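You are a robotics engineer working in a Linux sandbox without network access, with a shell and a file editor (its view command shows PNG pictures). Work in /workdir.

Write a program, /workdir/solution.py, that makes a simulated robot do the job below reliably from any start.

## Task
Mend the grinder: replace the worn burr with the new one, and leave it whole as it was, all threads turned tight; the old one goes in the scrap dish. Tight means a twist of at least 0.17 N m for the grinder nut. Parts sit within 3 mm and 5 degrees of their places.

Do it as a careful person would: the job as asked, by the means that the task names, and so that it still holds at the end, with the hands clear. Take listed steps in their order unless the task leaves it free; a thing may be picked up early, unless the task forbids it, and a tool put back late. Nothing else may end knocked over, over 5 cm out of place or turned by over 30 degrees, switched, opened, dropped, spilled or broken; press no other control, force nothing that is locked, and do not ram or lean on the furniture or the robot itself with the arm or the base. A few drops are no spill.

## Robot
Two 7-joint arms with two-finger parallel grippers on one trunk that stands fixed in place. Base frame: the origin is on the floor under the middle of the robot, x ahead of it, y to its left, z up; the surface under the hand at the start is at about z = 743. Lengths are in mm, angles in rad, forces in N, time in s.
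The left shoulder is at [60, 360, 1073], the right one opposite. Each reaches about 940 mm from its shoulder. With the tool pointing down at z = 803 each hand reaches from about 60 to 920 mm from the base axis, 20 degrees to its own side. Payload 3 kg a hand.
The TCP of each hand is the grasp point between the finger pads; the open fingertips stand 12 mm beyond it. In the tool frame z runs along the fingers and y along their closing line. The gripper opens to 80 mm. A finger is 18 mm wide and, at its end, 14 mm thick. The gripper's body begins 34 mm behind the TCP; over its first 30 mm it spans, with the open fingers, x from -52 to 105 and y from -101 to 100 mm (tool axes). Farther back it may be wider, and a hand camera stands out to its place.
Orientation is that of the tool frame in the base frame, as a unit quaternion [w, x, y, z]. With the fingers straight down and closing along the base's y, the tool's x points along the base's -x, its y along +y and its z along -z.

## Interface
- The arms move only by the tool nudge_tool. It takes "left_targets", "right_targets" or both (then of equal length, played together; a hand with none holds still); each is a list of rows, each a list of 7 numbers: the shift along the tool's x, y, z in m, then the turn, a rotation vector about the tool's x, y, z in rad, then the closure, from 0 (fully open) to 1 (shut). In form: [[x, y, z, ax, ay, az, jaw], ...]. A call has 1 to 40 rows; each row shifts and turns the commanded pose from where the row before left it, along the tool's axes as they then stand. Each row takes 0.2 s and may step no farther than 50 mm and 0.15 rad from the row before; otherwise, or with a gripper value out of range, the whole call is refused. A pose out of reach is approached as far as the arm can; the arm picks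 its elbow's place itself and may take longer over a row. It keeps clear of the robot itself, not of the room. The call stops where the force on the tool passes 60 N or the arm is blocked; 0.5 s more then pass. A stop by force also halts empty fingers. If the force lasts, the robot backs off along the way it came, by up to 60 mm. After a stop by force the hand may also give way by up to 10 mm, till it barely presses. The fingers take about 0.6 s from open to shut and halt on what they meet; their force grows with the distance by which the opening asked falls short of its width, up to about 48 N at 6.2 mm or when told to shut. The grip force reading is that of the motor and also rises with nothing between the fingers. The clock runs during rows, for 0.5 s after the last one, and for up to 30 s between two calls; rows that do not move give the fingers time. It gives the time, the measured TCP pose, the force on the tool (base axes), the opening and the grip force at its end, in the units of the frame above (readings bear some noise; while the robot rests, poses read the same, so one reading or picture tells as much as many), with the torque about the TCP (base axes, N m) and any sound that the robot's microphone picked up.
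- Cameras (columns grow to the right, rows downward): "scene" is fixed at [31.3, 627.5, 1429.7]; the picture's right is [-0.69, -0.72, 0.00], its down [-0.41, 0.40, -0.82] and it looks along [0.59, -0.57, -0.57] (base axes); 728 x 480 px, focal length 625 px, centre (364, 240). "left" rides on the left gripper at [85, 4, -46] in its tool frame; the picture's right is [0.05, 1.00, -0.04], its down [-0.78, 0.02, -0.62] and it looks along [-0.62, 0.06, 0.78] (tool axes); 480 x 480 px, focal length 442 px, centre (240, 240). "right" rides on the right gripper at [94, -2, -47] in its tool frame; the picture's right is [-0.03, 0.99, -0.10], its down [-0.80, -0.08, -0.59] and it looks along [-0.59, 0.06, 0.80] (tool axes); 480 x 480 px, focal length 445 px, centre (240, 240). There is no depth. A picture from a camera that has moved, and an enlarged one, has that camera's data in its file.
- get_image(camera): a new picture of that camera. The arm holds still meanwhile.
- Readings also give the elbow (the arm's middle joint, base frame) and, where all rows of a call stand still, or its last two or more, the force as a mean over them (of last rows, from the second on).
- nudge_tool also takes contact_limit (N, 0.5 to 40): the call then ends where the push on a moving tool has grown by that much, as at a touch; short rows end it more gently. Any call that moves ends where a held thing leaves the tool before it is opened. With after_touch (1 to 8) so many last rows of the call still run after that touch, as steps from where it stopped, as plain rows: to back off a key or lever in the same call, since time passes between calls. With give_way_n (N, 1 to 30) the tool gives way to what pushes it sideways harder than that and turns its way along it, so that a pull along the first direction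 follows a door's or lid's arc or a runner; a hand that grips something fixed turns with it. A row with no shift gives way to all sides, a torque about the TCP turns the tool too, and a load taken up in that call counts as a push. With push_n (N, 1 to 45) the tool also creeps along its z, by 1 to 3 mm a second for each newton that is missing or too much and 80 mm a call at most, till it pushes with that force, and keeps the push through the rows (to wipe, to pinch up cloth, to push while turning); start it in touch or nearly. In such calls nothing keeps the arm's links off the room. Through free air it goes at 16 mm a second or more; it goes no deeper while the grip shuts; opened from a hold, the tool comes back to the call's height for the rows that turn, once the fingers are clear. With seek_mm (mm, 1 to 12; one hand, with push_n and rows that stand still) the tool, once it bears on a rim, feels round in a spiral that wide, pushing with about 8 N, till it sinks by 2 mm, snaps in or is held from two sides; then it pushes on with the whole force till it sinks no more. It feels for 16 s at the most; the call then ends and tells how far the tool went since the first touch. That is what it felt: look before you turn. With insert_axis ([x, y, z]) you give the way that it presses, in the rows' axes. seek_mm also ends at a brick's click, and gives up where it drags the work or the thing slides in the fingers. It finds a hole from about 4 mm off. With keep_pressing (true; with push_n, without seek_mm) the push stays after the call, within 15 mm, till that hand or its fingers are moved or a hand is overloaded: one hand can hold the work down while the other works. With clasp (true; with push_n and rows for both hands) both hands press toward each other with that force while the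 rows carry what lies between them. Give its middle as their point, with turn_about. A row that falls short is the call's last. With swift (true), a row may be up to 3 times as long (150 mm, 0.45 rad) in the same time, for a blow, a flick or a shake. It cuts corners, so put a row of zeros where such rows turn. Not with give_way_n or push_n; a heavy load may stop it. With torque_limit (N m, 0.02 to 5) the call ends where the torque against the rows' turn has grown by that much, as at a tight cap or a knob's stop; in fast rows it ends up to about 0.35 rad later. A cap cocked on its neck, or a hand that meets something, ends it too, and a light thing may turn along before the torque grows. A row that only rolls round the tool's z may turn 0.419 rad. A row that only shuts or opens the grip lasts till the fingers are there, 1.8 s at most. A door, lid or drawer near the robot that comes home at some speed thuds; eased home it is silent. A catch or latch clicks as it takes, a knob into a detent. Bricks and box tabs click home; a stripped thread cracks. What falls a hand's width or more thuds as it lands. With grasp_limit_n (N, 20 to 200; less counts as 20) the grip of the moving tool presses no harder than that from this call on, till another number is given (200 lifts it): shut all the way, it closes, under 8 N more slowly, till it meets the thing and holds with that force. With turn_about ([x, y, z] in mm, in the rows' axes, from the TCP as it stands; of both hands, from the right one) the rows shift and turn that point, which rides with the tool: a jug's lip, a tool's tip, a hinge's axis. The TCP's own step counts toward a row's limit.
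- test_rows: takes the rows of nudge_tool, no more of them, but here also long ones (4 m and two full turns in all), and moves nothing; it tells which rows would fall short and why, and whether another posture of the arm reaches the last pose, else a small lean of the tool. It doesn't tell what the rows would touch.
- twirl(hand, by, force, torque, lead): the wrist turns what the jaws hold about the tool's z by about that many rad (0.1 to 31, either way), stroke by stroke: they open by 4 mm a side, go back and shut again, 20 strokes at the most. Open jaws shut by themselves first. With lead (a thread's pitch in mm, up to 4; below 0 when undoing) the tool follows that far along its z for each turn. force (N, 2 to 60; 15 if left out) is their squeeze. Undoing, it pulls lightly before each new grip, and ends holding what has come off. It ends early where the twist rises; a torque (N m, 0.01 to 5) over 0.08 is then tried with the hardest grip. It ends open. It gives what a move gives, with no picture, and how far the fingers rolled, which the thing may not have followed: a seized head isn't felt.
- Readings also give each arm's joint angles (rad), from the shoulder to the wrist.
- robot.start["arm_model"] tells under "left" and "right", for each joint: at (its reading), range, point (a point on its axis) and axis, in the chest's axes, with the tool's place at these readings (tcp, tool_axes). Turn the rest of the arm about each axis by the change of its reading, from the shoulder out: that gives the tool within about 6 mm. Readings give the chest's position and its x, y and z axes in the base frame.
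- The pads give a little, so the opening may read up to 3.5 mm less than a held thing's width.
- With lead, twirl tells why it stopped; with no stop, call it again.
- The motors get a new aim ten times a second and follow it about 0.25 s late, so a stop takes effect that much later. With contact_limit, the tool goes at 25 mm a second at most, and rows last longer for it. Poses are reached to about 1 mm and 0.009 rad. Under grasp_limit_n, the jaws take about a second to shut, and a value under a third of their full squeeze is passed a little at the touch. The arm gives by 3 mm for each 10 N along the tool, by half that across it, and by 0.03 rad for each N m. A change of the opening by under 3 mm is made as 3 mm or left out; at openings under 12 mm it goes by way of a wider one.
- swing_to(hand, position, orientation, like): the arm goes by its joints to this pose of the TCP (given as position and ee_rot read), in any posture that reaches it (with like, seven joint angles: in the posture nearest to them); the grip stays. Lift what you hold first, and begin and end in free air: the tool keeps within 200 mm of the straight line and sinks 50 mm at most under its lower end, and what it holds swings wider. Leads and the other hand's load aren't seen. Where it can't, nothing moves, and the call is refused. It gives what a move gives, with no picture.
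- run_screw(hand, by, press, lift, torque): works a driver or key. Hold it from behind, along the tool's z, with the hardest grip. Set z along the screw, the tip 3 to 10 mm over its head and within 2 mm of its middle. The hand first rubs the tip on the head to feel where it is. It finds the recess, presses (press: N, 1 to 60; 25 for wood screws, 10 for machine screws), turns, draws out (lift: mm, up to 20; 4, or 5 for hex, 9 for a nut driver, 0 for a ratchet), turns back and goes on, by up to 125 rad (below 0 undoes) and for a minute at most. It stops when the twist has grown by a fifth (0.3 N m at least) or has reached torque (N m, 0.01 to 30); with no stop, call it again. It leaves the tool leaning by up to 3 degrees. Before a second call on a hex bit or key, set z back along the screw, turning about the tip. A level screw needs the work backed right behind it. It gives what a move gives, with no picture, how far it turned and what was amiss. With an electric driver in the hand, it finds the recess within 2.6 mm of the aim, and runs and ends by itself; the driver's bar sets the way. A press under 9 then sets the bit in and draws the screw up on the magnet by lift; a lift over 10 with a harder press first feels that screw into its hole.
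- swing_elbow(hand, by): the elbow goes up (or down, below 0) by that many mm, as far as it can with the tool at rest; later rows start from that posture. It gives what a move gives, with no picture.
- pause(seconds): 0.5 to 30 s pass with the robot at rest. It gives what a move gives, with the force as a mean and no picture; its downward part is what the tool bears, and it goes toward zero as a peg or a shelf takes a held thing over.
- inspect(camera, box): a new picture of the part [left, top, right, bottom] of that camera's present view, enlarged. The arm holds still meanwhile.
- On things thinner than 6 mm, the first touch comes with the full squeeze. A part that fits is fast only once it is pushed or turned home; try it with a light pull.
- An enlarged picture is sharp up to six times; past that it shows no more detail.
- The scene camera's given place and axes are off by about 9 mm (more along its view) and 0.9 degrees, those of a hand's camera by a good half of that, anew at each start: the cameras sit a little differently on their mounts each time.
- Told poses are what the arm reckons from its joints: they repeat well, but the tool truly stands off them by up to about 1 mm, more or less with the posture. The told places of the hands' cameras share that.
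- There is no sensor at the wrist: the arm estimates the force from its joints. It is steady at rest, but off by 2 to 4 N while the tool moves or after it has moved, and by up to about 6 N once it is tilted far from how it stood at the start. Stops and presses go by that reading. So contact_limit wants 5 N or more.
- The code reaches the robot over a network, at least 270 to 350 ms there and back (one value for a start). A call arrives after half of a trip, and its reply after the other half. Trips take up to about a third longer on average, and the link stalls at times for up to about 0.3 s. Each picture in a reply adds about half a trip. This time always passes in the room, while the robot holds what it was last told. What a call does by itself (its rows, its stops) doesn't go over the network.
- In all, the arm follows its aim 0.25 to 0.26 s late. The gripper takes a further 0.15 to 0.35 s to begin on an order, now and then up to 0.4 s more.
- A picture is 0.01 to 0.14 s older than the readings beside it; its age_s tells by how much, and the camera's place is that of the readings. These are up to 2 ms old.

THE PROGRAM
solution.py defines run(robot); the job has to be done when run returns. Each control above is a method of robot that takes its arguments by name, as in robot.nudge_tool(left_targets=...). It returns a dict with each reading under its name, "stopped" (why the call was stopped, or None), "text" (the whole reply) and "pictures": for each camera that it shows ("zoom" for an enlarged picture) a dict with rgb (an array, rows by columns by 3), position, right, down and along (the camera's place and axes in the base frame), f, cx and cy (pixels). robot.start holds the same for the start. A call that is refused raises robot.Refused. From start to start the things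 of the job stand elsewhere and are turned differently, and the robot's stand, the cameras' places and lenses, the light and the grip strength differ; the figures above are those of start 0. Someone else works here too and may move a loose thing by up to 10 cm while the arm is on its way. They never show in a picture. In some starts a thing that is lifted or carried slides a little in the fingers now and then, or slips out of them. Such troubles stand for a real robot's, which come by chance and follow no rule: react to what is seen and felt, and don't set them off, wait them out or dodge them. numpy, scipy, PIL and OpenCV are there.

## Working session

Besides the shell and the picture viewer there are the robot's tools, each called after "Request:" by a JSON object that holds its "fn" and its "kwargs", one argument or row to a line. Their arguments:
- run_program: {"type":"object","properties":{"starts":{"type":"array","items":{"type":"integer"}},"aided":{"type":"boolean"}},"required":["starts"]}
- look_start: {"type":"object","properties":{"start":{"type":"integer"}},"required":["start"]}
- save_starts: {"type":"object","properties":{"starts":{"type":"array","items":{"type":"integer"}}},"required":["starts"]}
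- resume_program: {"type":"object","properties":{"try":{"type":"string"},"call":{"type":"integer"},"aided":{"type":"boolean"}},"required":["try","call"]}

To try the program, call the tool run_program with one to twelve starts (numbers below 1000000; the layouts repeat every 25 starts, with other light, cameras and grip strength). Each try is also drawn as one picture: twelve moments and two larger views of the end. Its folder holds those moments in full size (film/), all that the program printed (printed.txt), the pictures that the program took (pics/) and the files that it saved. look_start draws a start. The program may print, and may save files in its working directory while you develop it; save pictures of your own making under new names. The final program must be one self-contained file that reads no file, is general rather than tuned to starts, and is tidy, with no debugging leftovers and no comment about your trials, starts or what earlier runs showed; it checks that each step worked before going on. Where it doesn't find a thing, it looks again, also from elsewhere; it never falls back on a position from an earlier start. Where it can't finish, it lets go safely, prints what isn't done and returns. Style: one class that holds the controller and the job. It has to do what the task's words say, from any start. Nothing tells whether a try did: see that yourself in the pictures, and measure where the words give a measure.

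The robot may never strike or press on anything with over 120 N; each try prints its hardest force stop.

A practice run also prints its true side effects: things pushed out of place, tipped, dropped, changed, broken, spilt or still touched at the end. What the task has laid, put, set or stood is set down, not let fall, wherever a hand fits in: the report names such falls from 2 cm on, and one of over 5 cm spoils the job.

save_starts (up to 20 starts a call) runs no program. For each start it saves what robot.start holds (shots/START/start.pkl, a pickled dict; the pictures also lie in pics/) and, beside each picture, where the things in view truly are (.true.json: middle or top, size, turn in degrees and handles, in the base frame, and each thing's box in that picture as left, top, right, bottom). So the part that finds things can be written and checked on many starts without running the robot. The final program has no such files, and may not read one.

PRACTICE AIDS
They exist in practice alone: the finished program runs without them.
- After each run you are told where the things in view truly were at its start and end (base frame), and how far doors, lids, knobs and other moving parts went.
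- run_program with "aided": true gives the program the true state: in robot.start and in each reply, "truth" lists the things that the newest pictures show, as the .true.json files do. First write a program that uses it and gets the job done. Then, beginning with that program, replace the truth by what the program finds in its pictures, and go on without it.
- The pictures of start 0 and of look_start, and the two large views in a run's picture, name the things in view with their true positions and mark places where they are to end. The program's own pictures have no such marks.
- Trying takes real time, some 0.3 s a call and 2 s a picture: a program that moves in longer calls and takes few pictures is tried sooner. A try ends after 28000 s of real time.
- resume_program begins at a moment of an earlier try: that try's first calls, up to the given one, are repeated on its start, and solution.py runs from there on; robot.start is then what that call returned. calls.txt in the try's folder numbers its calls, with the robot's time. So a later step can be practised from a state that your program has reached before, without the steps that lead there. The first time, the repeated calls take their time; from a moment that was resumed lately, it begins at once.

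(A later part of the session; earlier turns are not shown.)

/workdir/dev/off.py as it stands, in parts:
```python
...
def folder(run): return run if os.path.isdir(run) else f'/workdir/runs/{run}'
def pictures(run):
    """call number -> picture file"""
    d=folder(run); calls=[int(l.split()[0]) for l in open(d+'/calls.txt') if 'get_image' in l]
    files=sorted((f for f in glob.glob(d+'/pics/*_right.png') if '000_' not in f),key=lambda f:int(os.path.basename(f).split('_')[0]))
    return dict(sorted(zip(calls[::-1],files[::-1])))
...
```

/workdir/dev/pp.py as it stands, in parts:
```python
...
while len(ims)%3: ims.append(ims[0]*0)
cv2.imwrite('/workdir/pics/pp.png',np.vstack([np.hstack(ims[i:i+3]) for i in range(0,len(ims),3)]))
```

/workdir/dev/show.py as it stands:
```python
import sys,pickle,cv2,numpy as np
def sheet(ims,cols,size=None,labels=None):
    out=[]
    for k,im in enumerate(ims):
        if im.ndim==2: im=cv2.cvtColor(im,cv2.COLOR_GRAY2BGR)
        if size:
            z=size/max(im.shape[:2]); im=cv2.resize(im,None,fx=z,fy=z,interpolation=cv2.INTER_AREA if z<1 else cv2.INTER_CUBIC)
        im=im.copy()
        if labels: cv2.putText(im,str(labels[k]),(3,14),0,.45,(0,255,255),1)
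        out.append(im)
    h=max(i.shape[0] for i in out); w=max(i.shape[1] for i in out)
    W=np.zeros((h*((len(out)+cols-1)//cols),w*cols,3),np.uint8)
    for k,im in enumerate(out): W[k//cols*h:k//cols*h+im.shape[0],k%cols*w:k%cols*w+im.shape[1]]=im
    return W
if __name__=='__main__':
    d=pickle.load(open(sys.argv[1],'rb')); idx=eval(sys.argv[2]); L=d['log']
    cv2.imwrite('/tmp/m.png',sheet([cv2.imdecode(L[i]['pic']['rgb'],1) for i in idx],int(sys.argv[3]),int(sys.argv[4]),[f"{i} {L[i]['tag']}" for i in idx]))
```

Request:
{"fn": "run_program", "kwargs": {
  "starts": [114,115,116,117,118,119,120,121,122,123,124,125]
}}

```text
start 114: the program ran to its end; ended at 908 s after 363 calls; force stops 0; side effects: none; picture: runs/044_start114/film.png
truly, at the start (base frame, mm): grinder foot middle [713.0, -97.0, 811.0], turned -3.0 degrees; burr middle [525.0, -7.0, 746.0], turned -18.0 degrees; grinder barrel middle [713.0, -97.0, 799.0], turned -3.0 degrees; grinder head middle [713.0, -97.0, 859.0], turned -3.0 degrees; grinder nut middle [713.0, -97.0, 887.0], turned -3.0 degrees; mill scrap top [699.0, 134.0, 737.0], turned -19.0 degrees; scrap dish middle [699.0, 134.0, 739.0], turned -19.0 degrees; spares dish middle [544.0, -27.0, 739.0], turned -36.0 degrees
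truly, at the end (base frame, mm): grinder foot middle [716.0, -100.0, 811.0], turned -3.0 degrees; burr middle [716.0, -100.0, 762.0], turned 121.0 degrees; grinder barrel middle [717.0, -101.0, 799.0], turned -1.0 degrees; grinder head middle [716.0, -101.0, 859.0], turned 5.0 degrees; grinder nut middle [716.0, -100.0, 887.0], turned -20.0 degrees; worn burr middle [698.0, 135.0, 746.0], turned -22.0 degrees; mill scrap top [699.0, 134.0, 737.0], turned -19.0 degrees; spares dish middle [544.0, -27.0, 739.0], turned -36.0 degrees
The grinder is mended.

start 115: the program ran to its end; ended at 885 s after 352 calls; force stops 0; side effects: none; picture: runs/044_start115/film.png
truly, at the start (base frame, mm): grinder foot middle [579.0, 74.0, 820.0], turned -83.0 degrees; burr middle [460.0, 78.0, 753.0], turned -166.0 degrees; grinder barrel middle [579.0, 74.0, 808.0], turned -83.0 degrees; grinder head middle [579.0, 74.0, 870.0], turned -83.0 degrees; grinder nut middle [579.0, 74.0, 899.0], turned -83.0 degrees; mill scrap top [685.0, 120.0, 744.0], turned -66.0 degrees; spares dish middle [467.0, 97.0, 746.0], turned -36.0 degrees
truly, at the end (base frame, mm): grinder foot middle [581.0, 71.0, 820.0], turned -84.0 degrees; grinder barrel middle [583.0, 71.0, 808.0], turned -73.0 degrees; grinder head middle [582.0, 70.0, 870.0], turned -75.0 degrees; grinder nut middle [581.0, 71.0, 899.0], turned -73.0 degrees; worn burr middle [685.0, 123.0, 753.0], turned -72.0 degrees; mill scrap top [685.0, 120.0, 744.0], turned -66.0 degrees; spares dish middle [467.0, 97.0, 746.0], turned -36.0 degrees; scrap dish middle [685.0, 120.0, 746.0], turned -66.0 degrees
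The grinder is mended.

start 116: the program ran to its end; ended at 1130 s after 458 calls; force stops 0; side effects: none; picture: runs/044_start116/film.png
truly, at the start (base frame, mm): grinder foot middle [714.0, -8.0, 814.0], turned -96.0 degrees; burr middle [504.0, 39.0, 750.0], turned -7.0 degrees; grinder barrel middle [714.0, -8.0, 802.0], turned -96.0 degrees; grinder head middle [714.0, -8.0, 861.0], turned -96.0 degrees; grinder nut middle [714.0, -8.0, 890.0], turned -144.0 degrees; mill scrap top [744.0, 132.0, 741.0], turned -77.0 degrees; spares dish middle [520.0, 14.0, 743.0], turned -130.0 degrees; scrap dish middle [744.0, 132.0, 743.0], turned -77.0 degrees
truly, at the end (base frame, mm): grinder foot middle [719.0, -12.0, 814.0], turned -99.0 degrees; grinder barrel middle [721.0, -13.0, 802.0], turned -99.0 degrees; grinder head middle [720.0, -13.0, 861.0], turned -99.0 degrees; grinder nut middle [719.0, -12.0, 888.0], turned 118.0 degrees; worn burr middle [744.0, 134.0, 750.0], turned -93.0 degrees; mill scrap top [744.0, 132.0, 741.0], turned -77.0 degrees; spares dish middle [520.0, 14.0, 743.0], turned -130.0 degrees; scrap dish middle [744.0, 132.0, 743.0], turned -77.0 degrees
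Trying again: the nut slipped out of the fingers.
Trying again: the nut slipped out of the fingers.
The grinder is mended.

start 117: the program ran to its end; ended at 842 s after 345 calls; force stops 0; side effects: none; picture: runs/044_start117/film.png
truly, at the start (base frame, mm): grinder foot middle [554.0, -223.0, 826.0], turned -75.0 degrees; burr middle [412.0, 19.0, 762.0], turned 17.0 degrees; grinder barrel middle [554.0, -223.0, 814.0], turned -75.0 degrees; grinder head middle [554.0, -223.0, 873.0], turned -75.0 degrees; grinder nut middle [554.0, -223.0, 902.0], turned 167.0 degrees; mill scrap top [570.0, -58.0, 753.0], turned -129.0 degrees; spares dish middle [426.0, 26.0, 755.0], turned -118.0 degrees; scrap dish middle [570.0, -58.0, 755.0], turned -129.0 degrees
truly, at the end (base frame, mm): grinder foot middle [557.0, -226.0, 826.0], turned -74.0 degrees; grinder barrel middle [558.0, -225.0, 814.0], turned -62.0 degrees; grinder head middle [557.0, -226.0, 873.0], turned -64.0 degrees; grinder nut middle [557.0, -226.0, 901.0], turned -80.0 degrees; worn burr middle [572.0, -59.0, 762.0], turned -10.0 degrees; mill scrap top [570.0, -58.0, 753.0], turned -129.0 degrees; scrap dish middle [570.0, -58.0, 755.0], turned -129.0 degrees; grinder leaflet middle [924.0, -146.0, 886.0], turned -94.0 degrees
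The grinder is mended.

start 118: the program ran to its end; ended at 932 s after 364 calls; force stops 0; side effects: none; picture: runs/044_start118/film.png
truly, at the start (base frame, mm): grinder foot middle [505.0, -95.0, 820.0], turned -114.0 degrees; burr middle [375.0, 54.0, 751.0], turned -157.0 degrees; grinder barrel middle [505.0, -95.0, 808.0], turned -114.0 degrees; grinder head middle [505.0, -95.0, 871.0], turned -114.0 degrees; grinder nut middle [505.0, -95.0, 901.0], turned -143.0 degrees; mill scrap top [545.0, 61.0, 742.0], turned -24.0 degrees; box leaflet middle [784.0, -504.0, 875.0], turned -98.0 degrees; scrap dish middle [545.0, 61.0, 744.0], turned -24.0 degrees
truly, at the end (base frame, mm): grinder foot middle [505.0, -98.0, 820.0], turned -117.0 degrees; grinder head middle [506.0, -99.0, 871.0], turned -106.0 degrees; grinder nut middle [505.0, -98.0, 900.0], turned -129.0 degrees; worn burr middle [544.0, 62.0, 751.0], turned -70.0 degrees; mill scrap top [545.0, 61.0, 742.0], turned -24.0 degrees; scrap dish middle [545.0, 61.0, 744.0], turned -24.0 degrees; spares dish middle [392.0, 65.0, 744.0], turned -128.0 degrees; grinder leaflet middle [847.0, -74.0, 875.0], turned -98.0 degrees
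The grinder is mended.

start 119: the program ran to its end; ended at 1041 s after 435 calls; force stops 0; side effects: none; picture: runs/044_start119/film.png
truly, at the start (base frame, mm): grinder foot middle [533.0, -114.0, 811.0], turned -109.0 degrees; burr middle [479.0, 107.0, 745.0], turned 32.0 degrees; grinder barrel middle [533.0, -114.0, 799.0], turned -109.0 degrees; grinder head middle [533.0, -114.0, 860.0], turned -109.0 degrees; grinder nut middle [533.0, -114.0, 889.0], turned -109.0 degrees; mill scrap top [645.0, -18.0, 736.0], turned -94.0 degrees
truly, at the end (base frame, mm): grinder foot middle [534.0, -117.0, 811.0], turned -112.0 degrees; grinder barrel middle [535.0, -118.0, 799.0], turned -99.0 degrees; grinder head middle [535.0, -118.0, 860.0], turned -99.0 degrees; grinder nut middle [534.0, -117.0, 889.0], turned 134.0 degrees; worn burr middle [649.0, -19.0, 745.0], turned -94.0 degrees; mill scrap top [645.0, -18.0, 736.0], turned -94.0 degrees; scrap dish middle [645.0, -18.0, 738.0], turned -94.0 degrees
Trying again: the nut slipped out of the fingers.
Trying again: the new burr slipped out of the fingers.
The grinder is mended.

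start 120: the program ran to its end; ended at 928 s after 365 calls; force stops 0; side effects: none; picture: runs/044_start120/film.png
truly, at the start (base frame, mm): grinder foot middle [587.0, -63.0, 824.0], turned -71.0 degrees; burr middle [398.0, 70.0, 759.0], turned 137.0 degrees; grinder barrel middle [587.0, -63.0, 813.0], turned -71.0 degrees; grinder head middle [587.0, -63.0, 873.0], turned -71.0 degrees; grinder nut middle [587.0, -63.0, 901.0], turned -71.0 degrees; mill scrap top [681.0, 127.0, 750.0], turned -71.0 degrees; scrap dish middle [681.0, 127.0, 752.0], turned -71.0 degrees; spares dish middle [412.0, 67.0, 752.0], turned -77.0 degrees
truly, at the end (base frame, mm): grinder foot middle [589.0, -66.0, 824.0], turned -71.0 degrees; grinder barrel middle [588.0, -66.0, 813.0], turned -62.0 degrees; grinder head middle [589.0, -66.0, 873.0], turned -63.0 degrees; grinder nut middle [589.0, -66.0, 901.0], turned -32.0 degrees; worn burr middle [681.0, 127.0, 759.0], turned 168.0 degrees; mill scrap top [681.0, 127.0, 750.0], turned -71.0 degrees; spares dish middle [412.0, 67.0, 752.0], turned -77.0 degrees
The grinder is mended.

start 121: the program ran to its end; ended at 872 s after 365 calls; force stops 0; side effects: none; picture: runs/044_start121/film.png
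truly, at the start (base frame, mm): grinder foot middle [598.0, -31.0, 829.0], turned -97.0 degrees; burr middle [678.0, 139.0, 759.0], turned -107.0 degrees; grinder barrel middle [598.0, -31.0, 817.0], turned -97.0 degrees; grinder head middle [598.0, -31.0, 881.0], turned -97.0 degrees; grinder nut middle [598.0, -31.0, 912.0], turned -135.0 degrees; mill scrap top [711.0, -96.0, 749.0], turned -50.0 degrees; spares dish middle [687.0, 123.0, 751.0], turned -77.0 degrees
truly, at the end (base frame, mm): grinder foot middle [599.0, -34.0, 829.0], turned -99.0 degrees; burr middle [600.0, -33.0, 777.0], turned -14.0 degrees; grinder barrel middle [601.0, -33.0, 817.0], turned -110.0 degrees; grinder head middle [600.0, -34.0, 881.0], turned -88.0 degrees; grinder nut middle [599.0, -34.0, 911.0], turned -90.0 degrees; worn burr middle [712.0, -95.0, 759.0], turned -26.0 degrees; mill scrap top [711.0, -96.0, 749.0], turned -50.0 degrees; scrap dish middle [711.0, -96.0, 751.0], turned -50.0 degrees; spares dish middle [687.0, 123.0, 751.0], turned -77.0 degrees
The grinder is mended.

start 122: the program ran to its end; ended at 920 s after 380 calls; force stops 0; side effects: none; picture: runs/044_start122/film.png
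truly, at the start (base frame, mm): grinder foot middle [560.0, 25.0, 823.0], turned -109.0 degrees; burr middle [540.0, 194.0, 758.0], turned -87.0 degrees; grinder barrel middle [560.0, 25.0, 811.0], turned -109.0 degrees; grinder head middle [560.0, 25.0, 870.0], turned -109.0 degrees; grinder nut middle [560.0, 25.0, 899.0], turned 155.0 degrees; mill scrap top [698.0, 141.0, 749.0], turned -151.0 degrees; spares dish middle [524.0, 208.0, 751.0], turned -73.0 degrees
truly, at the end (base frame, mm): grinder foot middle [560.0, 23.0, 823.0], turned -109.0 degrees; burr middle [561.0, 22.0, 774.0], turned 42.0 degrees; grinder barrel middle [561.0, 22.0, 811.0], turned -98.0 degrees; grinder head middle [561.0, 23.0, 870.0], turned -83.0 degrees; grinder nut middle [560.0, 23.0, 898.0], turned -106.0 degrees; worn burr middle [699.0, 141.0, 758.0], turned -101.0 degrees; mill scrap top [698.0, 141.0, 749.0], turned -151.0 degrees; spares dish middle [524.0, 208.0, 751.0], turned -73.0 degrees; scrap dish middle [698.0, 141.0, 751.0], turned -151.0 degrees
Trying again: the head slipped out of the fingers.
The grinder is mended.

start 123: the program ran to its end; ended at 850 s after 354 calls; force stops 0; side effects: none; picture: runs/044_start123/film.png
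truly, at the start (base frame, mm): grinder foot middle [458.0, -43.0, 828.0], turned -161.0 degrees; burr middle [395.0, 99.0, 762.0], turned -57.0 degrees; grinder barrel middle [458.0, -43.0, 816.0], turned -161.0 degrees; grinder head middle [458.0, -43.0, 876.0], turned -161.0 degrees; grinder nut middle [458.0, -43.0, 904.0], turned -161.0 degrees; mill scrap top [632.0, 58.0, 753.0], turned -11.0 degrees; scrap dish middle [632.0, 58.0, 755.0], turned -11.0 degrees; grinder leaflet middle [848.0, 60.0, 875.0], turned -80.0 degrees; spares dish middle [420.0, 106.0, 755.0], turned -62.0 degrees; box leaflet middle [949.0, -379.0, 875.0], turned -78.0 degrees
truly, at the end (base frame, mm): grinder foot middle [459.0, -45.0, 828.0], turned -160.0 degrees; grinder barrel middle [460.0, -46.0, 816.0], turned -151.0 degrees; grinder head middle [459.0, -46.0, 876.0], turned -149.0 degrees; grinder nut middle [459.0, -45.0, 904.0], turned 174.0 degrees; worn burr middle [632.0, 56.0, 762.0], turned -171.0 degrees; mill scrap top [632.0, 58.0, 753.0], turned -11.0 degrees; spares dish middle [420.0, 106.0, 755.0], turned -62.0 degrees; scrap dish middle [632.0, 58.0, 755.0], turned -11.0 degrees
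The grinder is mended.

start 124: the program ran to its end; ended at 1122 s after 445 calls; force stops 0; side effects: none; picture: runs/044_start124/film.png
truly, at the start (base frame, mm): grinder foot middle [534.0, -74.0, 809.0], turned -121.0 degrees; burr middle [420.0, 31.0, 743.0], turned -50.0 degrees; grinder barrel middle [534.0, -74.0, 797.0], turned -121.0 degrees; grinder head middle [534.0, -74.0, 857.0], turned -121.0 degrees; grinder nut middle [534.0, -74.0, 886.0], turned -121.0 degrees; mill scrap top [639.0, 84.0, 734.0], turned -56.0 degrees; spares dish middle [435.0, 29.0, 736.0], turned -85.0 degrees; scrap dish middle [639.0, 84.0, 736.0], turned -56.0 degrees
truly, at the end (base frame, mm): grinder foot middle [537.0, -79.0, 809.0], turned -121.0 degrees; grinder barrel middle [538.0, -79.0, 797.0], turned -97.0 degrees; grinder head middle [538.0, -79.0, 857.0], turned -109.0 degrees; grinder nut middle [537.0, -79.0, 886.0], turned -152.0 degrees; worn burr middle [638.0, 85.0, 743.0], turned -86.0 degrees; mill scrap top [640.0, 84.0, 734.0], turned -56.0 degrees; spares dish middle [435.0, 29.0, 736.0], turned -85.0 degrees; scrap dish middle [640.0, 84.0, 736.0], turned -56.0 degrees
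Trying again: the right arm was stopped: stopped in row 31 (right hand): the force on the tool changed by as much as was asked; the commanded pose now lies on the row's line, as far along as the tool got.
Trying again: the barrel sticks on the shaft.
The grinder is mended.

start 125: the program ran to its end; ended at 838 s after 360 calls; force stops 0; side effects: none; picture: runs/044_start125/film.png
truly, at the start (base frame, mm): grinder foot middle [401.0, 62.0, 821.0], turned -144.0 degrees; burr middle [390.0, 204.0, 756.0], turned -31.0 degrees; grinder barrel middle [401.0, 62.0, 810.0], turned -144.0 degrees; grinder head middle [401.0, 62.0, 870.0], turned -144.0 degrees; grinder nut middle [401.0, 62.0, 899.0], turned -78.0 degrees; mill scrap top [549.0, 132.0, 747.0], turned -172.0 degrees; spares dish middle [388.0, 219.0, 749.0], turned -82.0 degrees; scrap dish middle [549.0, 132.0, 749.0], turned -172.0 degrees; grinder leaflet middle [848.0, 169.0, 880.0], turned -80.0 degrees
truly, at the end (base frame, mm): grinder foot middle [402.0, 59.0, 821.0], turned -144.0 degrees; grinder barrel middle [402.0, 59.0, 809.0], turned -134.0 degrees; grinder head middle [402.0, 59.0, 870.0], turned -135.0 degrees; grinder nut middle [402.0, 59.0, 898.0], turned -176.0 degrees; worn burr middle [547.0, 134.0, 756.0], turned -119.0 degrees; mill scrap top [549.0, 132.0, 747.0], turned -172.0 degrees; scrap dish middle [549.0, 132.0, 749.0], turned -172.0 degrees; spares dish middle [388.0, 219.0, 749.0], turned -82.0 degrees
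The grinder is mended.
```

View /workdir/runs/044_start124/film.png

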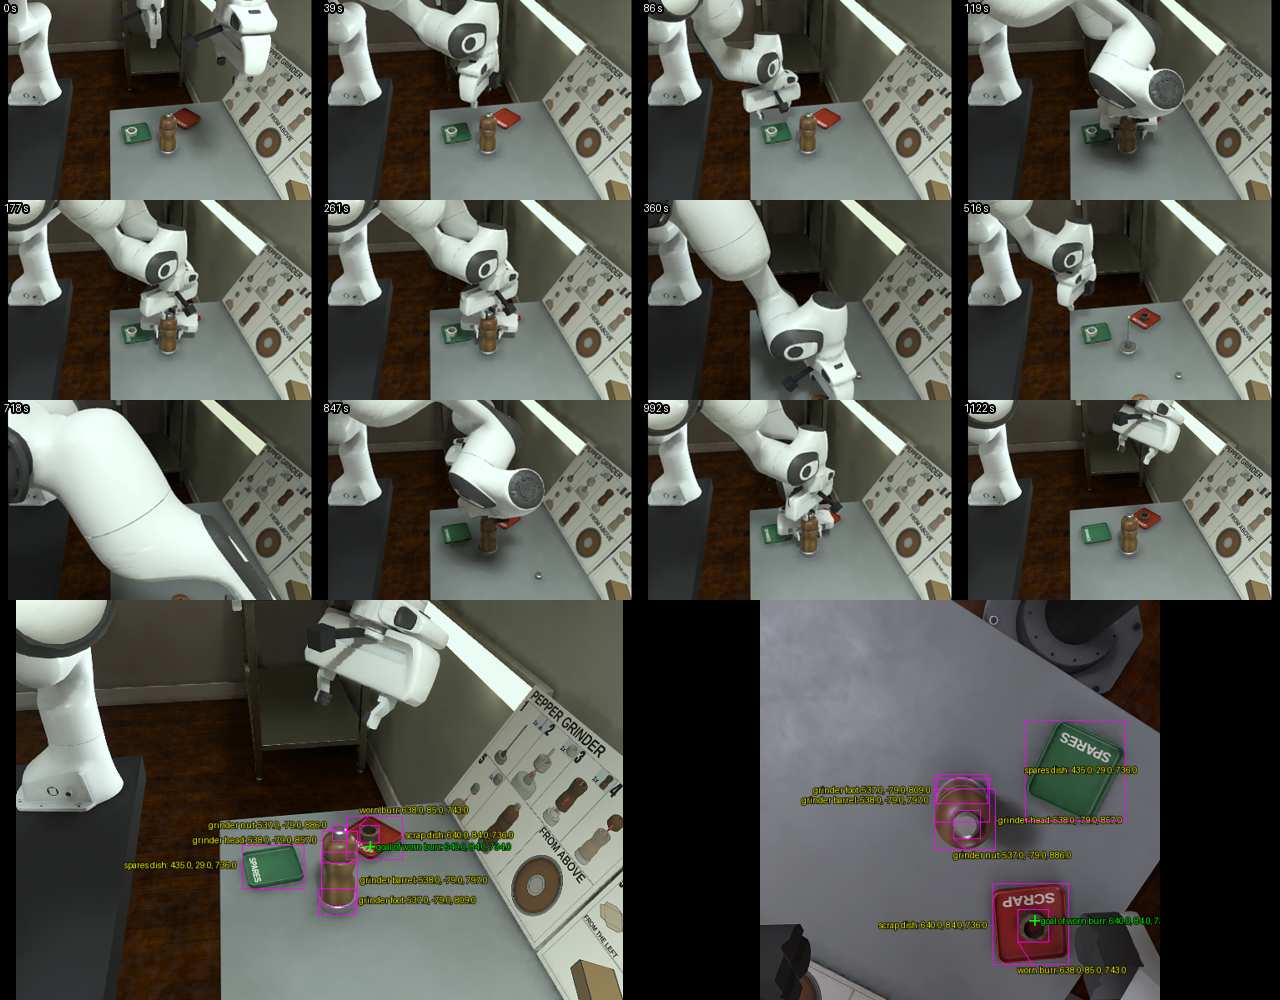

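View /workdir/runs/044_start118/film.png

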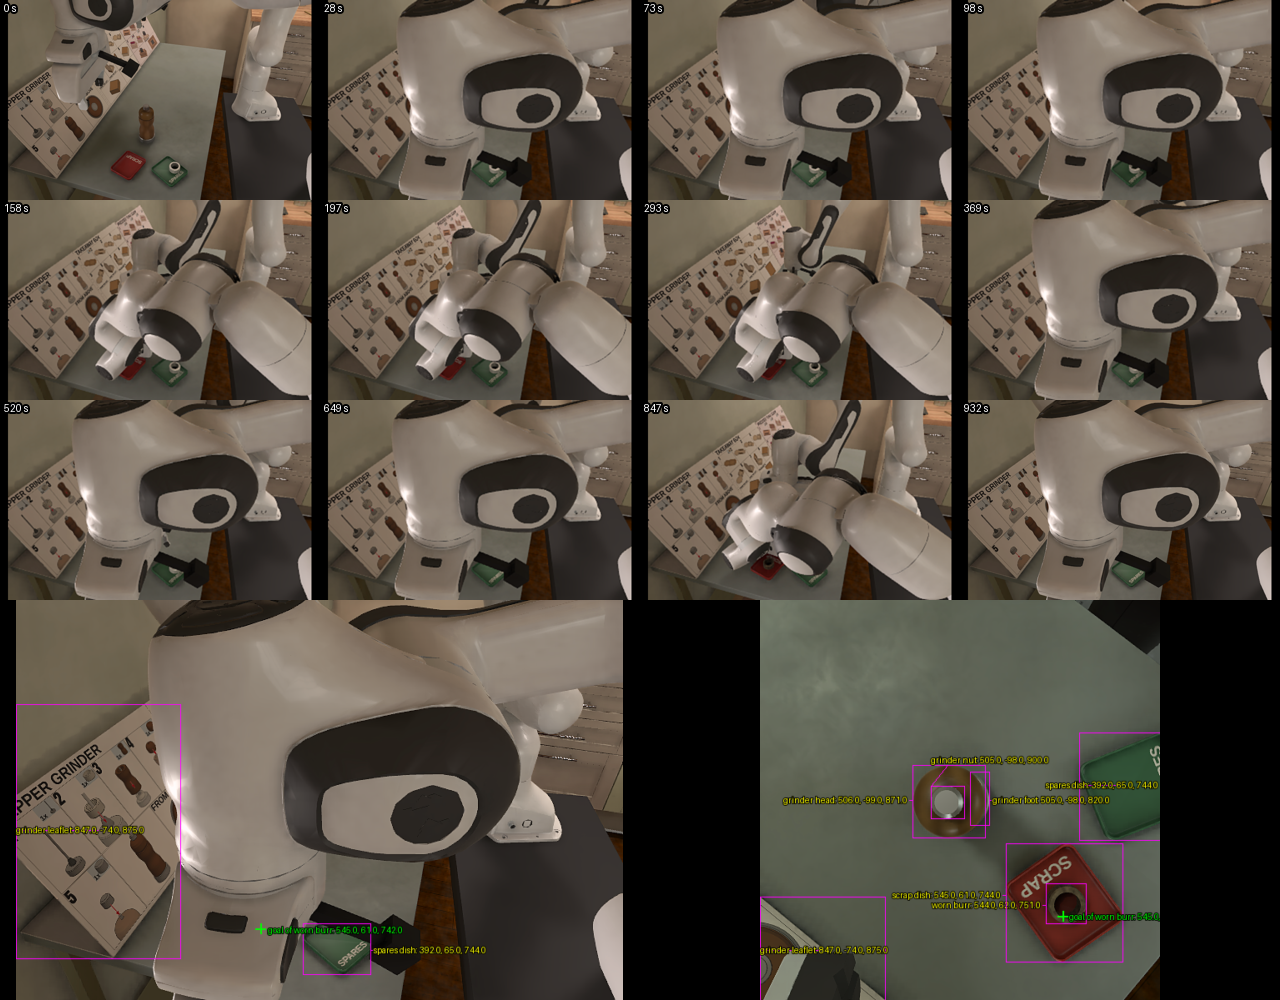

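```bash
cd /workdir; awk '$2>500 && $2<800 && /get_image/{printf "%s(%d) ",$1,$2}' runs/044_start124/calls.txt; cd dev; python - <<'E'
from off import *
P=pictures('044_start124'); T={int(l.split()[0]):float(l.split()[1]) for l in open(folder('044_start124')+'/calls.txt') if l[0].isdigit()}
ims=[]
for k,f in P.items():
    if 560<T[k]<800:
        im=cv2.resize(cv2.imread(f),(240,240),interpolation=cv2.INTER_AREA); cv2.putText(im,f'#{k} {T[k]:.0f}s',(5,16),0,.5,(0,255,255),1); ims.append(im)
while len(ims)%6: ims.append(ims[0]*0)
cv2.imwrite('/workdir/pics/pp.png',np.vstack([np.hstack(ims[i:i+6]) for i in range(0,len(ims),6)]))
E
```

```text
179(502) 183(508) 186(511) 190(516) 193(524) 195(526) 206(556) 207(556) 210(560) 218(581) 221(585) 224(590) 227(595) 230(600) 233(605) 238(621) 240(623) 284(742) 287(746) 291(758) 293(760) 305(791) 306(792) 309(796) 
```

View /workdir/pics/pp.png

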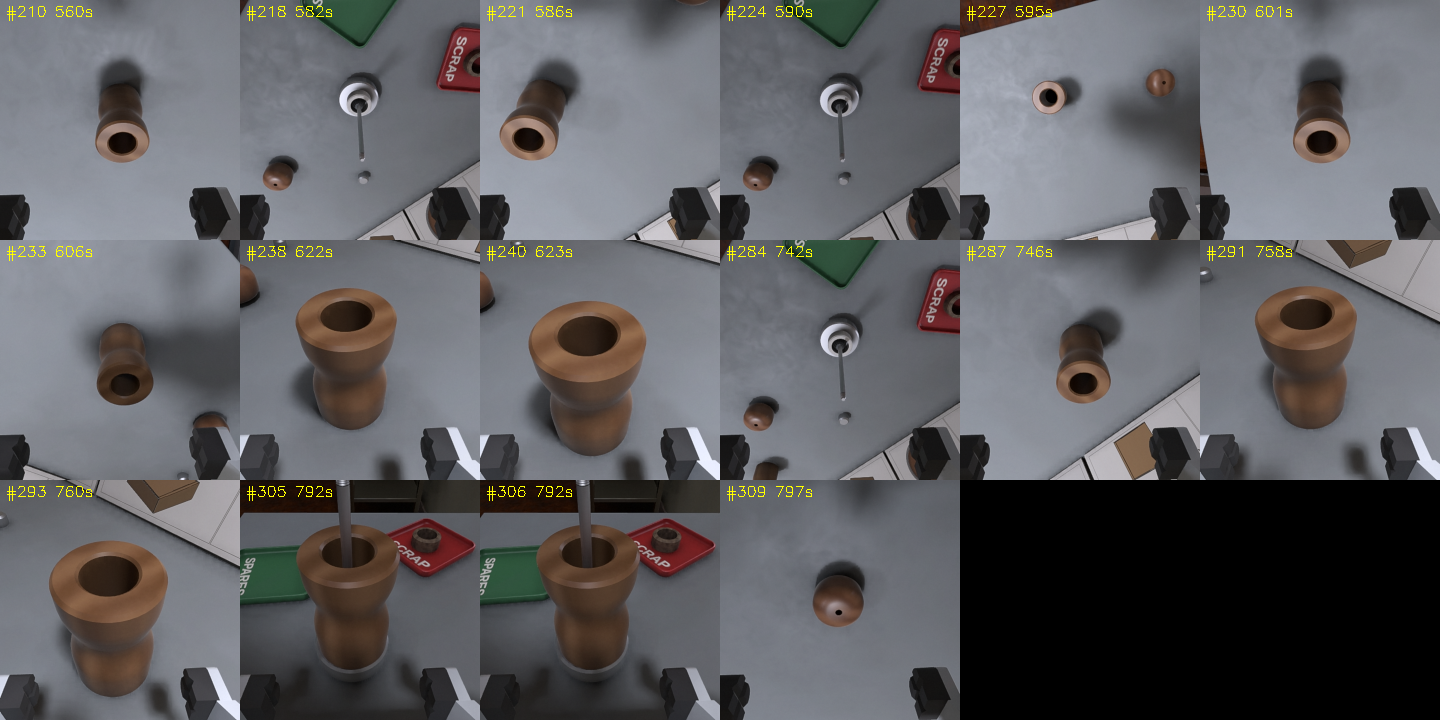

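Request:
{"fn": "run_program", "kwargs": {
  "starts": [126,127,128,129,130,131,132,133,134,135,136,137]
}}

```text
start 126: the program ran to its end; ended at 874 s after 359 calls; force stops 0; side effects: none; picture: runs/045_start126/film.png
truly, at the start (base frame, mm): grinder foot middle [500.0, -80.0, 819.0], turned -54.0 degrees; burr middle [501.0, 41.0, 757.0], turned 162.0 degrees; grinder barrel middle [500.0, -80.0, 808.0], turned -54.0 degrees; grinder head middle [500.0, -80.0, 866.0], turned -54.0 degrees; grinder nut middle [500.0, -80.0, 894.0], turned -55.0 degrees; mill scrap top [688.0, 22.0, 748.0], turned 73.0 degrees; spares dish middle [523.0, 45.0, 750.0], turned -94.0 degrees; scrap dish middle [688.0, 22.0, 750.0], turned 73.0 degrees; grinder leaflet middle [907.0, -14.0, 867.0], turned -81.0 degrees
truly, at the end (base frame, mm): grinder foot middle [502.0, -82.0, 819.0], turned -51.0 degrees; grinder barrel middle [504.0, -82.0, 808.0], turned -37.0 degrees; grinder head middle [503.0, -83.0, 866.0], turned -38.0 degrees; grinder nut middle [502.0, -82.0, 893.0], turned -19.0 degrees; worn burr middle [689.0, 23.0, 757.0], turned 175.0 degrees; mill scrap top [690.0, 22.0, 748.0], turned 72.0 degrees; spares dish middle [523.0, 45.0, 750.0], turned -94.0 degrees; scrap dish middle [690.0, 22.0, 750.0], turned 72.0 degrees
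The grinder is mended.

start 127: the program ran to its end; ended at 1025 s after 405 calls; force stops 0; side effects: none; picture: runs/045_start127/film.png
truly, at the start (base frame, mm): grinder foot middle [584.0, -169.0, 817.0], turned -107.0 degrees; burr middle [371.0, -23.0, 751.0], turned 140.0 degrees; grinder barrel middle [584.0, -169.0, 805.0], turned -107.0 degrees; grinder head middle [584.0, -169.0, 866.0], turned -107.0 degrees; grinder nut middle [584.0, -169.0, 894.0], turned -107.0 degrees; mill scrap top [593.0, -24.0, 741.0], turned -140.0 degrees; scrap dish middle [593.0, -24.0, 743.0], turned -140.0 degrees; grinder leaflet middle [842.0, -198.0, 864.0], turned -95.0 degrees
truly, at the end (base frame, mm): grinder foot middle [587.0, -172.0, 817.0], turned -105.0 degrees; grinder barrel middle [588.0, -171.0, 805.0], turned -93.0 degrees; grinder head middle [587.0, -171.0, 866.0], turned -93.0 degrees; grinder nut middle [587.0, -172.0, 894.0], turned -52.0 degrees; worn burr middle [596.0, -24.0, 751.0], turned -40.0 degrees; mill scrap top [593.0, -24.0, 741.0], turned -140.0 degrees; grinder leaflet middle [842.0, -198.0, 864.0], turned -95.0 degrees; scrap dish middle [593.0, -24.0, 743.0], turned -140.0 degrees
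Trying again: the nut is not where it was.
The grinder is mended.

start 128: the program ran to its end; ended at 927 s after 388 calls; force stops 0; side effects: none; picture: runs/045_start128/film.png
truly, at the start (base frame, mm): grinder foot middle [531.0, -129.0, 831.0], turned -122.0 degrees; burr middle [455.0, 15.0, 763.0], turned 172.0 degrees; grinder barrel middle [531.0, -129.0, 819.0], turned -122.0 degrees; grinder head middle [531.0, -129.0, 881.0], turned -122.0 degrees; grinder nut middle [531.0, -129.0, 911.0], turned -122.0 degrees; mill scrap top [695.0, -181.0, 753.0], turned -69.0 degrees; spares dish middle [484.0, 18.0, 755.0], turned -106.0 degrees
truly, at the end (base frame, mm): grinder foot middle [533.0, -132.0, 831.0], turned -123.0 degrees; burr middle [534.0, -133.0, 780.0], turned 87.0 degrees; grinder barrel middle [534.0, -133.0, 819.0], turned -110.0 degrees; grinder head middle [534.0, -133.0, 881.0], turned -103.0 degrees; grinder nut middle [533.0, -132.0, 911.0], turned -179.0 degrees; worn burr middle [696.0, -182.0, 763.0], turned -102.0 degrees; mill scrap top [695.0, -181.0, 753.0], turned -69.0 degrees; scrap dish middle [695.0, -181.0, 755.0], turned -69.0 degrees; spares dish middle [484.0, 18.0, 755.0], turned -106.0 degrees
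Trying again: the worn burr slipped out of the fingers.
The grinder is mended.

start 129: the program ran to its end; ended at 991 s after 408 calls; force stops 0; side effects: none; picture: runs/045_start129/film.png
truly, at the start (base frame, mm): grinder foot middle [585.0, -84.0, 828.0], turned -28.0 degrees; burr middle [422.0, -8.0, 762.0], turned 58.0 degrees; grinder barrel middle [585.0, -84.0, 817.0], turned -28.0 degrees; grinder head middle [585.0, -84.0, 877.0], turned -28.0 degrees; grinder nut middle [585.0, -84.0, 906.0], turned -173.0 degrees; mill scrap top [686.0, 59.0, 753.0], turned -60.0 degrees; spares dish middle [439.0, 5.0, 755.0], turned -62.0 degrees; grinder leaflet middle [879.0, 78.0, 875.0], turned -57.0 degrees; scrap dish middle [686.0, 59.0, 755.0], turned -60.0 degrees
truly, at the end (base frame, mm): grinder foot middle [588.0, -88.0, 828.0], turned -27.0 degrees; grinder barrel middle [589.0, -88.0, 817.0], turned -12.0 degrees; grinder head middle [588.0, -88.0, 877.0], turned -7.0 degrees; grinder nut middle [588.0, -88.0, 906.0], turned -65.0 degrees; worn burr middle [686.0, 62.0, 762.0], turned -138.0 degrees; mill scrap top [686.0, 59.0, 753.0], turned -60.0 degrees; spares dish middle [439.0, 5.0, 755.0], turned -62.0 degrees; scrap dish middle [686.0, 59.0, 755.0], turned -60.0 degrees
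Trying again: the head sticks on the shaft.
The grinder is mended.

start 130: the program ran to its end; ended at 847 s after 357 calls; force stops 0; side effects: none; picture: runs/045_start130/film.png
truly, at the start (base frame, mm): grinder foot middle [433.0, 46.0, 815.0], turned -160.0 degrees; burr middle [427.0, 172.0, 753.0], turned -108.0 degrees; grinder barrel middle [433.0, 46.0, 804.0], turned -160.0 degrees; grinder head middle [433.0, 46.0, 862.0], turned -160.0 degrees; grinder nut middle [433.0, 46.0, 891.0], turned 86.0 degrees; mill scrap top [581.0, 90.0, 744.0], turned -50.0 degrees; spares dish middle [417.0, 159.0, 746.0], turned -68.0 degrees; scrap dish middle [581.0, 90.0, 746.0], turned -50.0 degrees; grinder leaflet middle [856.0, 122.0, 877.0], turned -80.0 degrees; box leaflet middle [935.0, -306.0, 877.0], turned -80.0 degrees
truly, at the end (base frame, mm): grinder foot middle [433.0, 43.0, 815.0], turned -159.0 degrees; grinder barrel middle [432.0, 43.0, 804.0], turned -152.0 degrees; grinder head middle [432.0, 43.0, 862.0], turned -152.0 degrees; grinder nut middle [433.0, 43.0, 889.0], turned -139.0 degrees; worn burr middle [579.0, 87.0, 753.0], turned -179.0 degrees; mill scrap top [581.0, 90.0, 744.0], turned -51.0 degrees; spares dish middle [417.0, 159.0, 746.0], turned -68.0 degrees; scrap dish middle [581.0, 90.0, 746.0], turned -51.0 degrees
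The grinder is mended.

start 131: the program ran to its end; ended at 898 s after 371 calls; force stops 0; side effects: none; picture: runs/045_start131/film.png
truly, at the start (base frame, mm): grinder foot middle [764.0, -15.0, 821.0], turned -74.0 degrees; burr middle [457.0, 2.0, 757.0], turned 104.0 degrees; grinder barrel middle [764.0, -15.0, 809.0], turned -74.0 degrees; grinder head middle [764.0, -15.0, 869.0], turned -74.0 degrees; grinder nut middle [764.0, -15.0, 897.0], turned -74.0 degrees; mill scrap top [615.0, -33.0, 748.0], turned -75.0 degrees; scrap dish middle [615.0, -33.0, 750.0], turned -75.0 degrees; spares dish middle [455.0, 27.0, 750.0], turned -130.0 degrees
truly, at the end (base frame, mm): grinder foot middle [766.0, -19.0, 821.0], turned -73.0 degrees; burr middle [767.0, -19.0, 773.0], turned 75.0 degrees; grinder barrel middle [766.0, -19.0, 809.0], turned -62.0 degrees; grinder head middle [767.0, -19.0, 869.0], turned -60.0 degrees; grinder nut middle [766.0, -19.0, 896.0], turned -91.0 degrees; worn burr middle [615.0, -33.0, 757.0], turned -65.0 degrees; mill scrap top [615.0, -32.0, 748.0], turned -75.0 degrees; scrap dish middle [615.0, -32.0, 750.0], turned -75.0 degrees; grinder leaflet middle [946.0, -40.0, 881.0], turned -89.0 degrees; spares dish middle [455.0, 27.0, 750.0], turned -130.0 degrees
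The grinder is mended.

start 132: the program ran to its end; ended at 841 s after 349 calls; force stops 0; side effects: none; picture: runs/045_start132/film.png
truly, at the start (base frame, mm): grinder foot middle [477.0, 57.0, 824.0], turned -114.0 degrees; burr middle [317.0, 22.0, 761.0], turned -19.0 degrees; grinder barrel middle [477.0, 57.0, 813.0], turned -114.0 degrees; grinder head middle [477.0, 57.0, 871.0], turned -114.0 degrees; grinder nut middle [477.0, 57.0, 900.0], turned 96.0 degrees; mill scrap top [515.0, 201.0, 752.0], turned -75.0 degrees; box leaflet middle [878.0, -322.0, 879.0], turned -81.0 degrees; scrap dish middle [515.0, 201.0, 754.0], turned -75.0 degrees; grinder leaflet middle [779.0, 107.0, 879.0], turned -84.0 degrees
truly, at the end (base frame, mm): grinder foot middle [480.0, 54.0, 824.0], turned -115.0 degrees; grinder barrel middle [479.0, 53.0, 813.0], turned -105.0 degrees; grinder head middle [479.0, 54.0, 871.0], turned -100.0 degrees; grinder nut middle [480.0, 54.0, 899.0], turned -99.0 degrees; worn burr middle [518.0, 203.0, 761.0], turned -70.0 degrees; mill scrap top [515.0, 201.0, 752.0], turned -75.0 degrees; spares dish middle [346.0, 26.0, 754.0], turned -81.0 degrees; scrap dish middle [515.0, 201.0, 754.0], turned -75.0 degrees; grinder leaflet middle [779.0, 107.0, 879.0], turned -84.0 degrees
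The grinder is mended.

start 133: the program ran to its end; ended at 871 s after 357 calls; force stops 0; side effects: none; picture: runs/045_start133/film.png
truly, at the start (base frame, mm): grinder foot middle [435.0, -60.0, 827.0], turned -118.0 degrees; burr middle [350.0, 141.0, 761.0], turned -74.0 degrees; grinder barrel middle [435.0, -60.0, 815.0], turned -118.0 degrees; grinder head middle [435.0, -60.0, 876.0], turned -118.0 degrees; grinder nut middle [435.0, -60.0, 906.0], turned 31.0 degrees; mill scrap top [535.0, 123.0, 752.0], turned -95.0 degrees; scrap dish middle [535.0, 123.0, 754.0], turned -95.0 degrees; box leaflet middle [762.0, -432.0, 885.0], turned -93.0 degrees; grinder leaflet middle [809.0, 5.0, 885.0], turned -92.0 degrees; spares dish middle [357.0, 114.0, 754.0], turned -99.0 degrees
truly, at the end (base frame, mm): grinder foot middle [436.0, -64.0, 827.0], turned -120.0 degrees; grinder barrel middle [437.0, -64.0, 815.0], turned -110.0 degrees; grinder head middle [436.0, -64.0, 876.0], turned -110.0 degrees; grinder nut middle [436.0, -64.0, 904.0], turned -84.0 degrees; worn burr middle [538.0, 126.0, 761.0], turned -98.0 degrees; mill scrap top [535.0, 123.0, 752.0], turned -95.0 degrees; scrap dish middle [535.0, 123.0, 754.0], turned -95.0 degrees; grinder leaflet middle [809.0, 5.0, 885.0], turned -92.0 degrees
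The grinder is mended.

start 134: the program ran to its end; ended at 853 s after 345 calls; force stops 0; side effects: none; picture: runs/045_start134/film.png
truly, at the start (base frame, mm): grinder foot middle [658.0, -89.0, 814.0], turned -34.0 degrees; burr middle [565.0, 49.0, 749.0], turned -24.0 degrees; grinder barrel middle [658.0, -89.0, 802.0], turned -34.0 degrees; grinder head middle [658.0, -89.0, 862.0], turned -34.0 degrees; grinder nut middle [658.0, -89.0, 891.0], turned -34.0 degrees; mill scrap top [773.0, 24.0, 740.0], turned -73.0 degrees; spares dish middle [570.0, 35.0, 742.0], turned -69.0 degrees; scrap dish middle [773.0, 24.0, 742.0], turned -73.0 degrees
truly, at the end (base frame, mm): grinder foot middle [661.0, -92.0, 814.0], turned -34.0 degrees; burr middle [660.0, -92.0, 765.0], turned -5.0 degrees; grinder barrel middle [660.0, -93.0, 802.0], turned -17.0 degrees; grinder head middle [660.0, -92.0, 862.0], turned -23.0 degrees; grinder nut middle [661.0, -92.0, 890.0], turned -58.0 degrees; worn burr middle [774.0, 24.0, 749.0], turned -20.0 degrees; mill scrap top [774.0, 25.0, 740.0], turned -73.0 degrees; spares dish middle [570.0, 35.0, 742.0], turned -69.0 degrees
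The grinder is mended.

start 135: the program ran to its end; ended at 889 s after 364 calls; force stops 0; side effects: none; picture: runs/045_start135/film.png
truly, at the start (base frame, mm): grinder foot middle [501.0, 32.0, 825.0], turned -81.0 degrees; burr middle [401.0, 138.0, 760.0], turned -119.0 degrees; grinder barrel middle [501.0, 32.0, 813.0], turned -81.0 degrees; grinder head middle [501.0, 32.0, 873.0], turned -81.0 degrees; grinder nut middle [501.0, 32.0, 903.0], turned -163.0 degrees; mill scrap top [558.0, 224.0, 750.0], turned 105.0 degrees; scrap dish middle [558.0, 224.0, 752.0], turned 105.0 degrees
truly, at the end (base frame, mm): grinder foot middle [503.0, 31.0, 825.0], turned -81.0 degrees; grinder barrel middle [504.0, 31.0, 813.0], turned -70.0 degrees; grinder head middle [503.0, 31.0, 873.0], turned -71.0 degrees; grinder nut middle [503.0, 31.0, 902.0], turned 9.0 degrees; worn burr middle [561.0, 226.0, 760.0], turned -40.0 degrees; mill scrap top [558.0, 224.0, 750.0], turned 105.0 degrees; spares dish middle [424.0, 132.0, 752.0], turned -66.0 degrees; scrap dish middle [558.0, 224.0, 752.0], turned 105.0 degrees
The grinder is mended.

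start 136: the program ran to its end; ended at 852 s after 355 calls; force stops 0; side effects: none; picture: runs/045_start136/film.png
truly, at the start (base frame, mm): grinder foot middle [514.0, -140.0, 813.0], turned -116.0 degrees; burr middle [384.0, -16.0, 744.0], turned -72.0 degrees; grinder barrel middle [514.0, -140.0, 801.0], turned -116.0 degrees; grinder head middle [514.0, -140.0, 864.0], turned -116.0 degrees; grinder nut middle [514.0, -140.0, 895.0], turned 177.0 degrees; mill scrap top [552.0, 15.0, 734.0], turned -97.0 degrees
truly, at the end (base frame, mm): grinder foot middle [516.0, -144.0, 813.0], turned -117.0 degrees; grinder barrel middle [516.0, -144.0, 801.0], turned -109.0 degrees; grinder head middle [515.0, -144.0, 864.0], turned -108.0 degrees; grinder nut middle [516.0, -144.0, 894.0], turned -104.0 degrees; worn burr middle [549.0, 12.0, 744.0], turned -61.0 degrees; mill scrap top [552.0, 15.0, 734.0], turned -97.0 degrees; spares dish middle [412.0, -21.0, 736.0], turned -107.0 degrees; scrap dish middle [552.0, 15.0, 736.0], turned -97.0 degrees
The grinder is mended.

start 137: the program ran to its end; ended at 1127 s after 475 calls; force stops 0; side effects: none; picture: runs/045_start137/film.png
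truly, at the start (base frame, mm): grinder foot middle [513.0, 28.0, 818.0], turned -41.0 degrees; burr middle [336.0, 95.0, 751.0], turned -8.0 degrees; grinder barrel middle [513.0, 28.0, 806.0], turned -41.0 degrees; grinder head middle [513.0, 28.0, 868.0], turned -41.0 degrees; grinder nut middle [513.0, 28.0, 897.0], turned -41.0 degrees; mill scrap top [521.0, 143.0, 742.0], turned -74.0 degrees
truly, at the end (base frame, mm): grinder foot middle [515.0, 25.0, 818.0], turned -40.0 degrees; grinder barrel middle [516.0, 25.0, 806.0], turned -28.0 degrees; grinder head middle [515.0, 25.0, 868.0], turned -30.0 degrees; grinder nut middle [515.0, 25.0, 897.0], turned -3.0 degrees; worn burr middle [528.0, 143.0, 751.0], turned -139.0 degrees; mill scrap top [521.0, 143.0, 742.0], turned -74.0 degrees; scrap dish middle [521.0, 143.0, 744.0], turned -74.0 degrees; spares dish middle [347.0, 82.0, 744.0], turned -67.0 degrees; grinder leaflet middle [825.0, 114.0, 874.0], turned -78.0 degrees
Trying again: the nut slipped out of the fingers.
Trying again: the worn burr slipped out of the fingers.
Trying again: the nut is not where it was.
The grinder is mended.
```

```bash
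cd /workdir && cmp solution.py data/solution_v7.py && cmp solution.py runs/045_start137/solution.py && echo same; grep -n -E "^\s*#" solution.py | cut -c1-140 | head -40; grep -n "print(" solution.py
```

```text
same
28:# All parts are round. Their sections at nominal size: radius, height, and whether the corner shows as a line.
41:# Height of each part's underside in the whole grinder, and of the grasp point over that underside.
44:# The barrel is held most surely by its waist; where the hand does not fit there, it takes the collar above.
46:# How much room is left beneath a travelling hand, and beneath a carried part, which may slide in the fingers.
48:# How loosely each part sits in the grinder along the three axes, compared with the others.
50:# The dips at which the hand fits beside or over the shaft, and those for work on the table.
54:# Bounds on how much redder than the table a part is, as the logarithm of red over green.
57:# The share of its outline that has to lie on edges for a part to count as seen.
59:# One stroke of the wrist on the nut, how far the thread leads it in one, and how deep it sits before the thread.
61:# Twists on the nut in N m: the one that counts as tight, and the one of the last stroke.
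69:# The map of the room, seen from above: x runs down its rows and y along its columns.
124:# The wrist and the forearm, from the joint between them, whose axis is y.
215:    # ---------------------------------------------------------------- moving the hands
304:    # ---------------------------------------------------------------- seeing
487:    # ---------------------------------------------------------------- the map of the room
661:    # ---------------------------------------------------------------- finding things
991:    # ---------------------------------------------------------------- handling parts
1239:    # ---------------------------------------------------------------- the nut
1365:    # ---------------------------------------------------------------- the job
1478:                print(f'Trying again: {miss}.')
1500:                print(f'While drawing back: {miss}.')
1510:            print('The grinder is mended.')
1513:            print(f'Giving up: {trouble}. Not done: {left}.')
```

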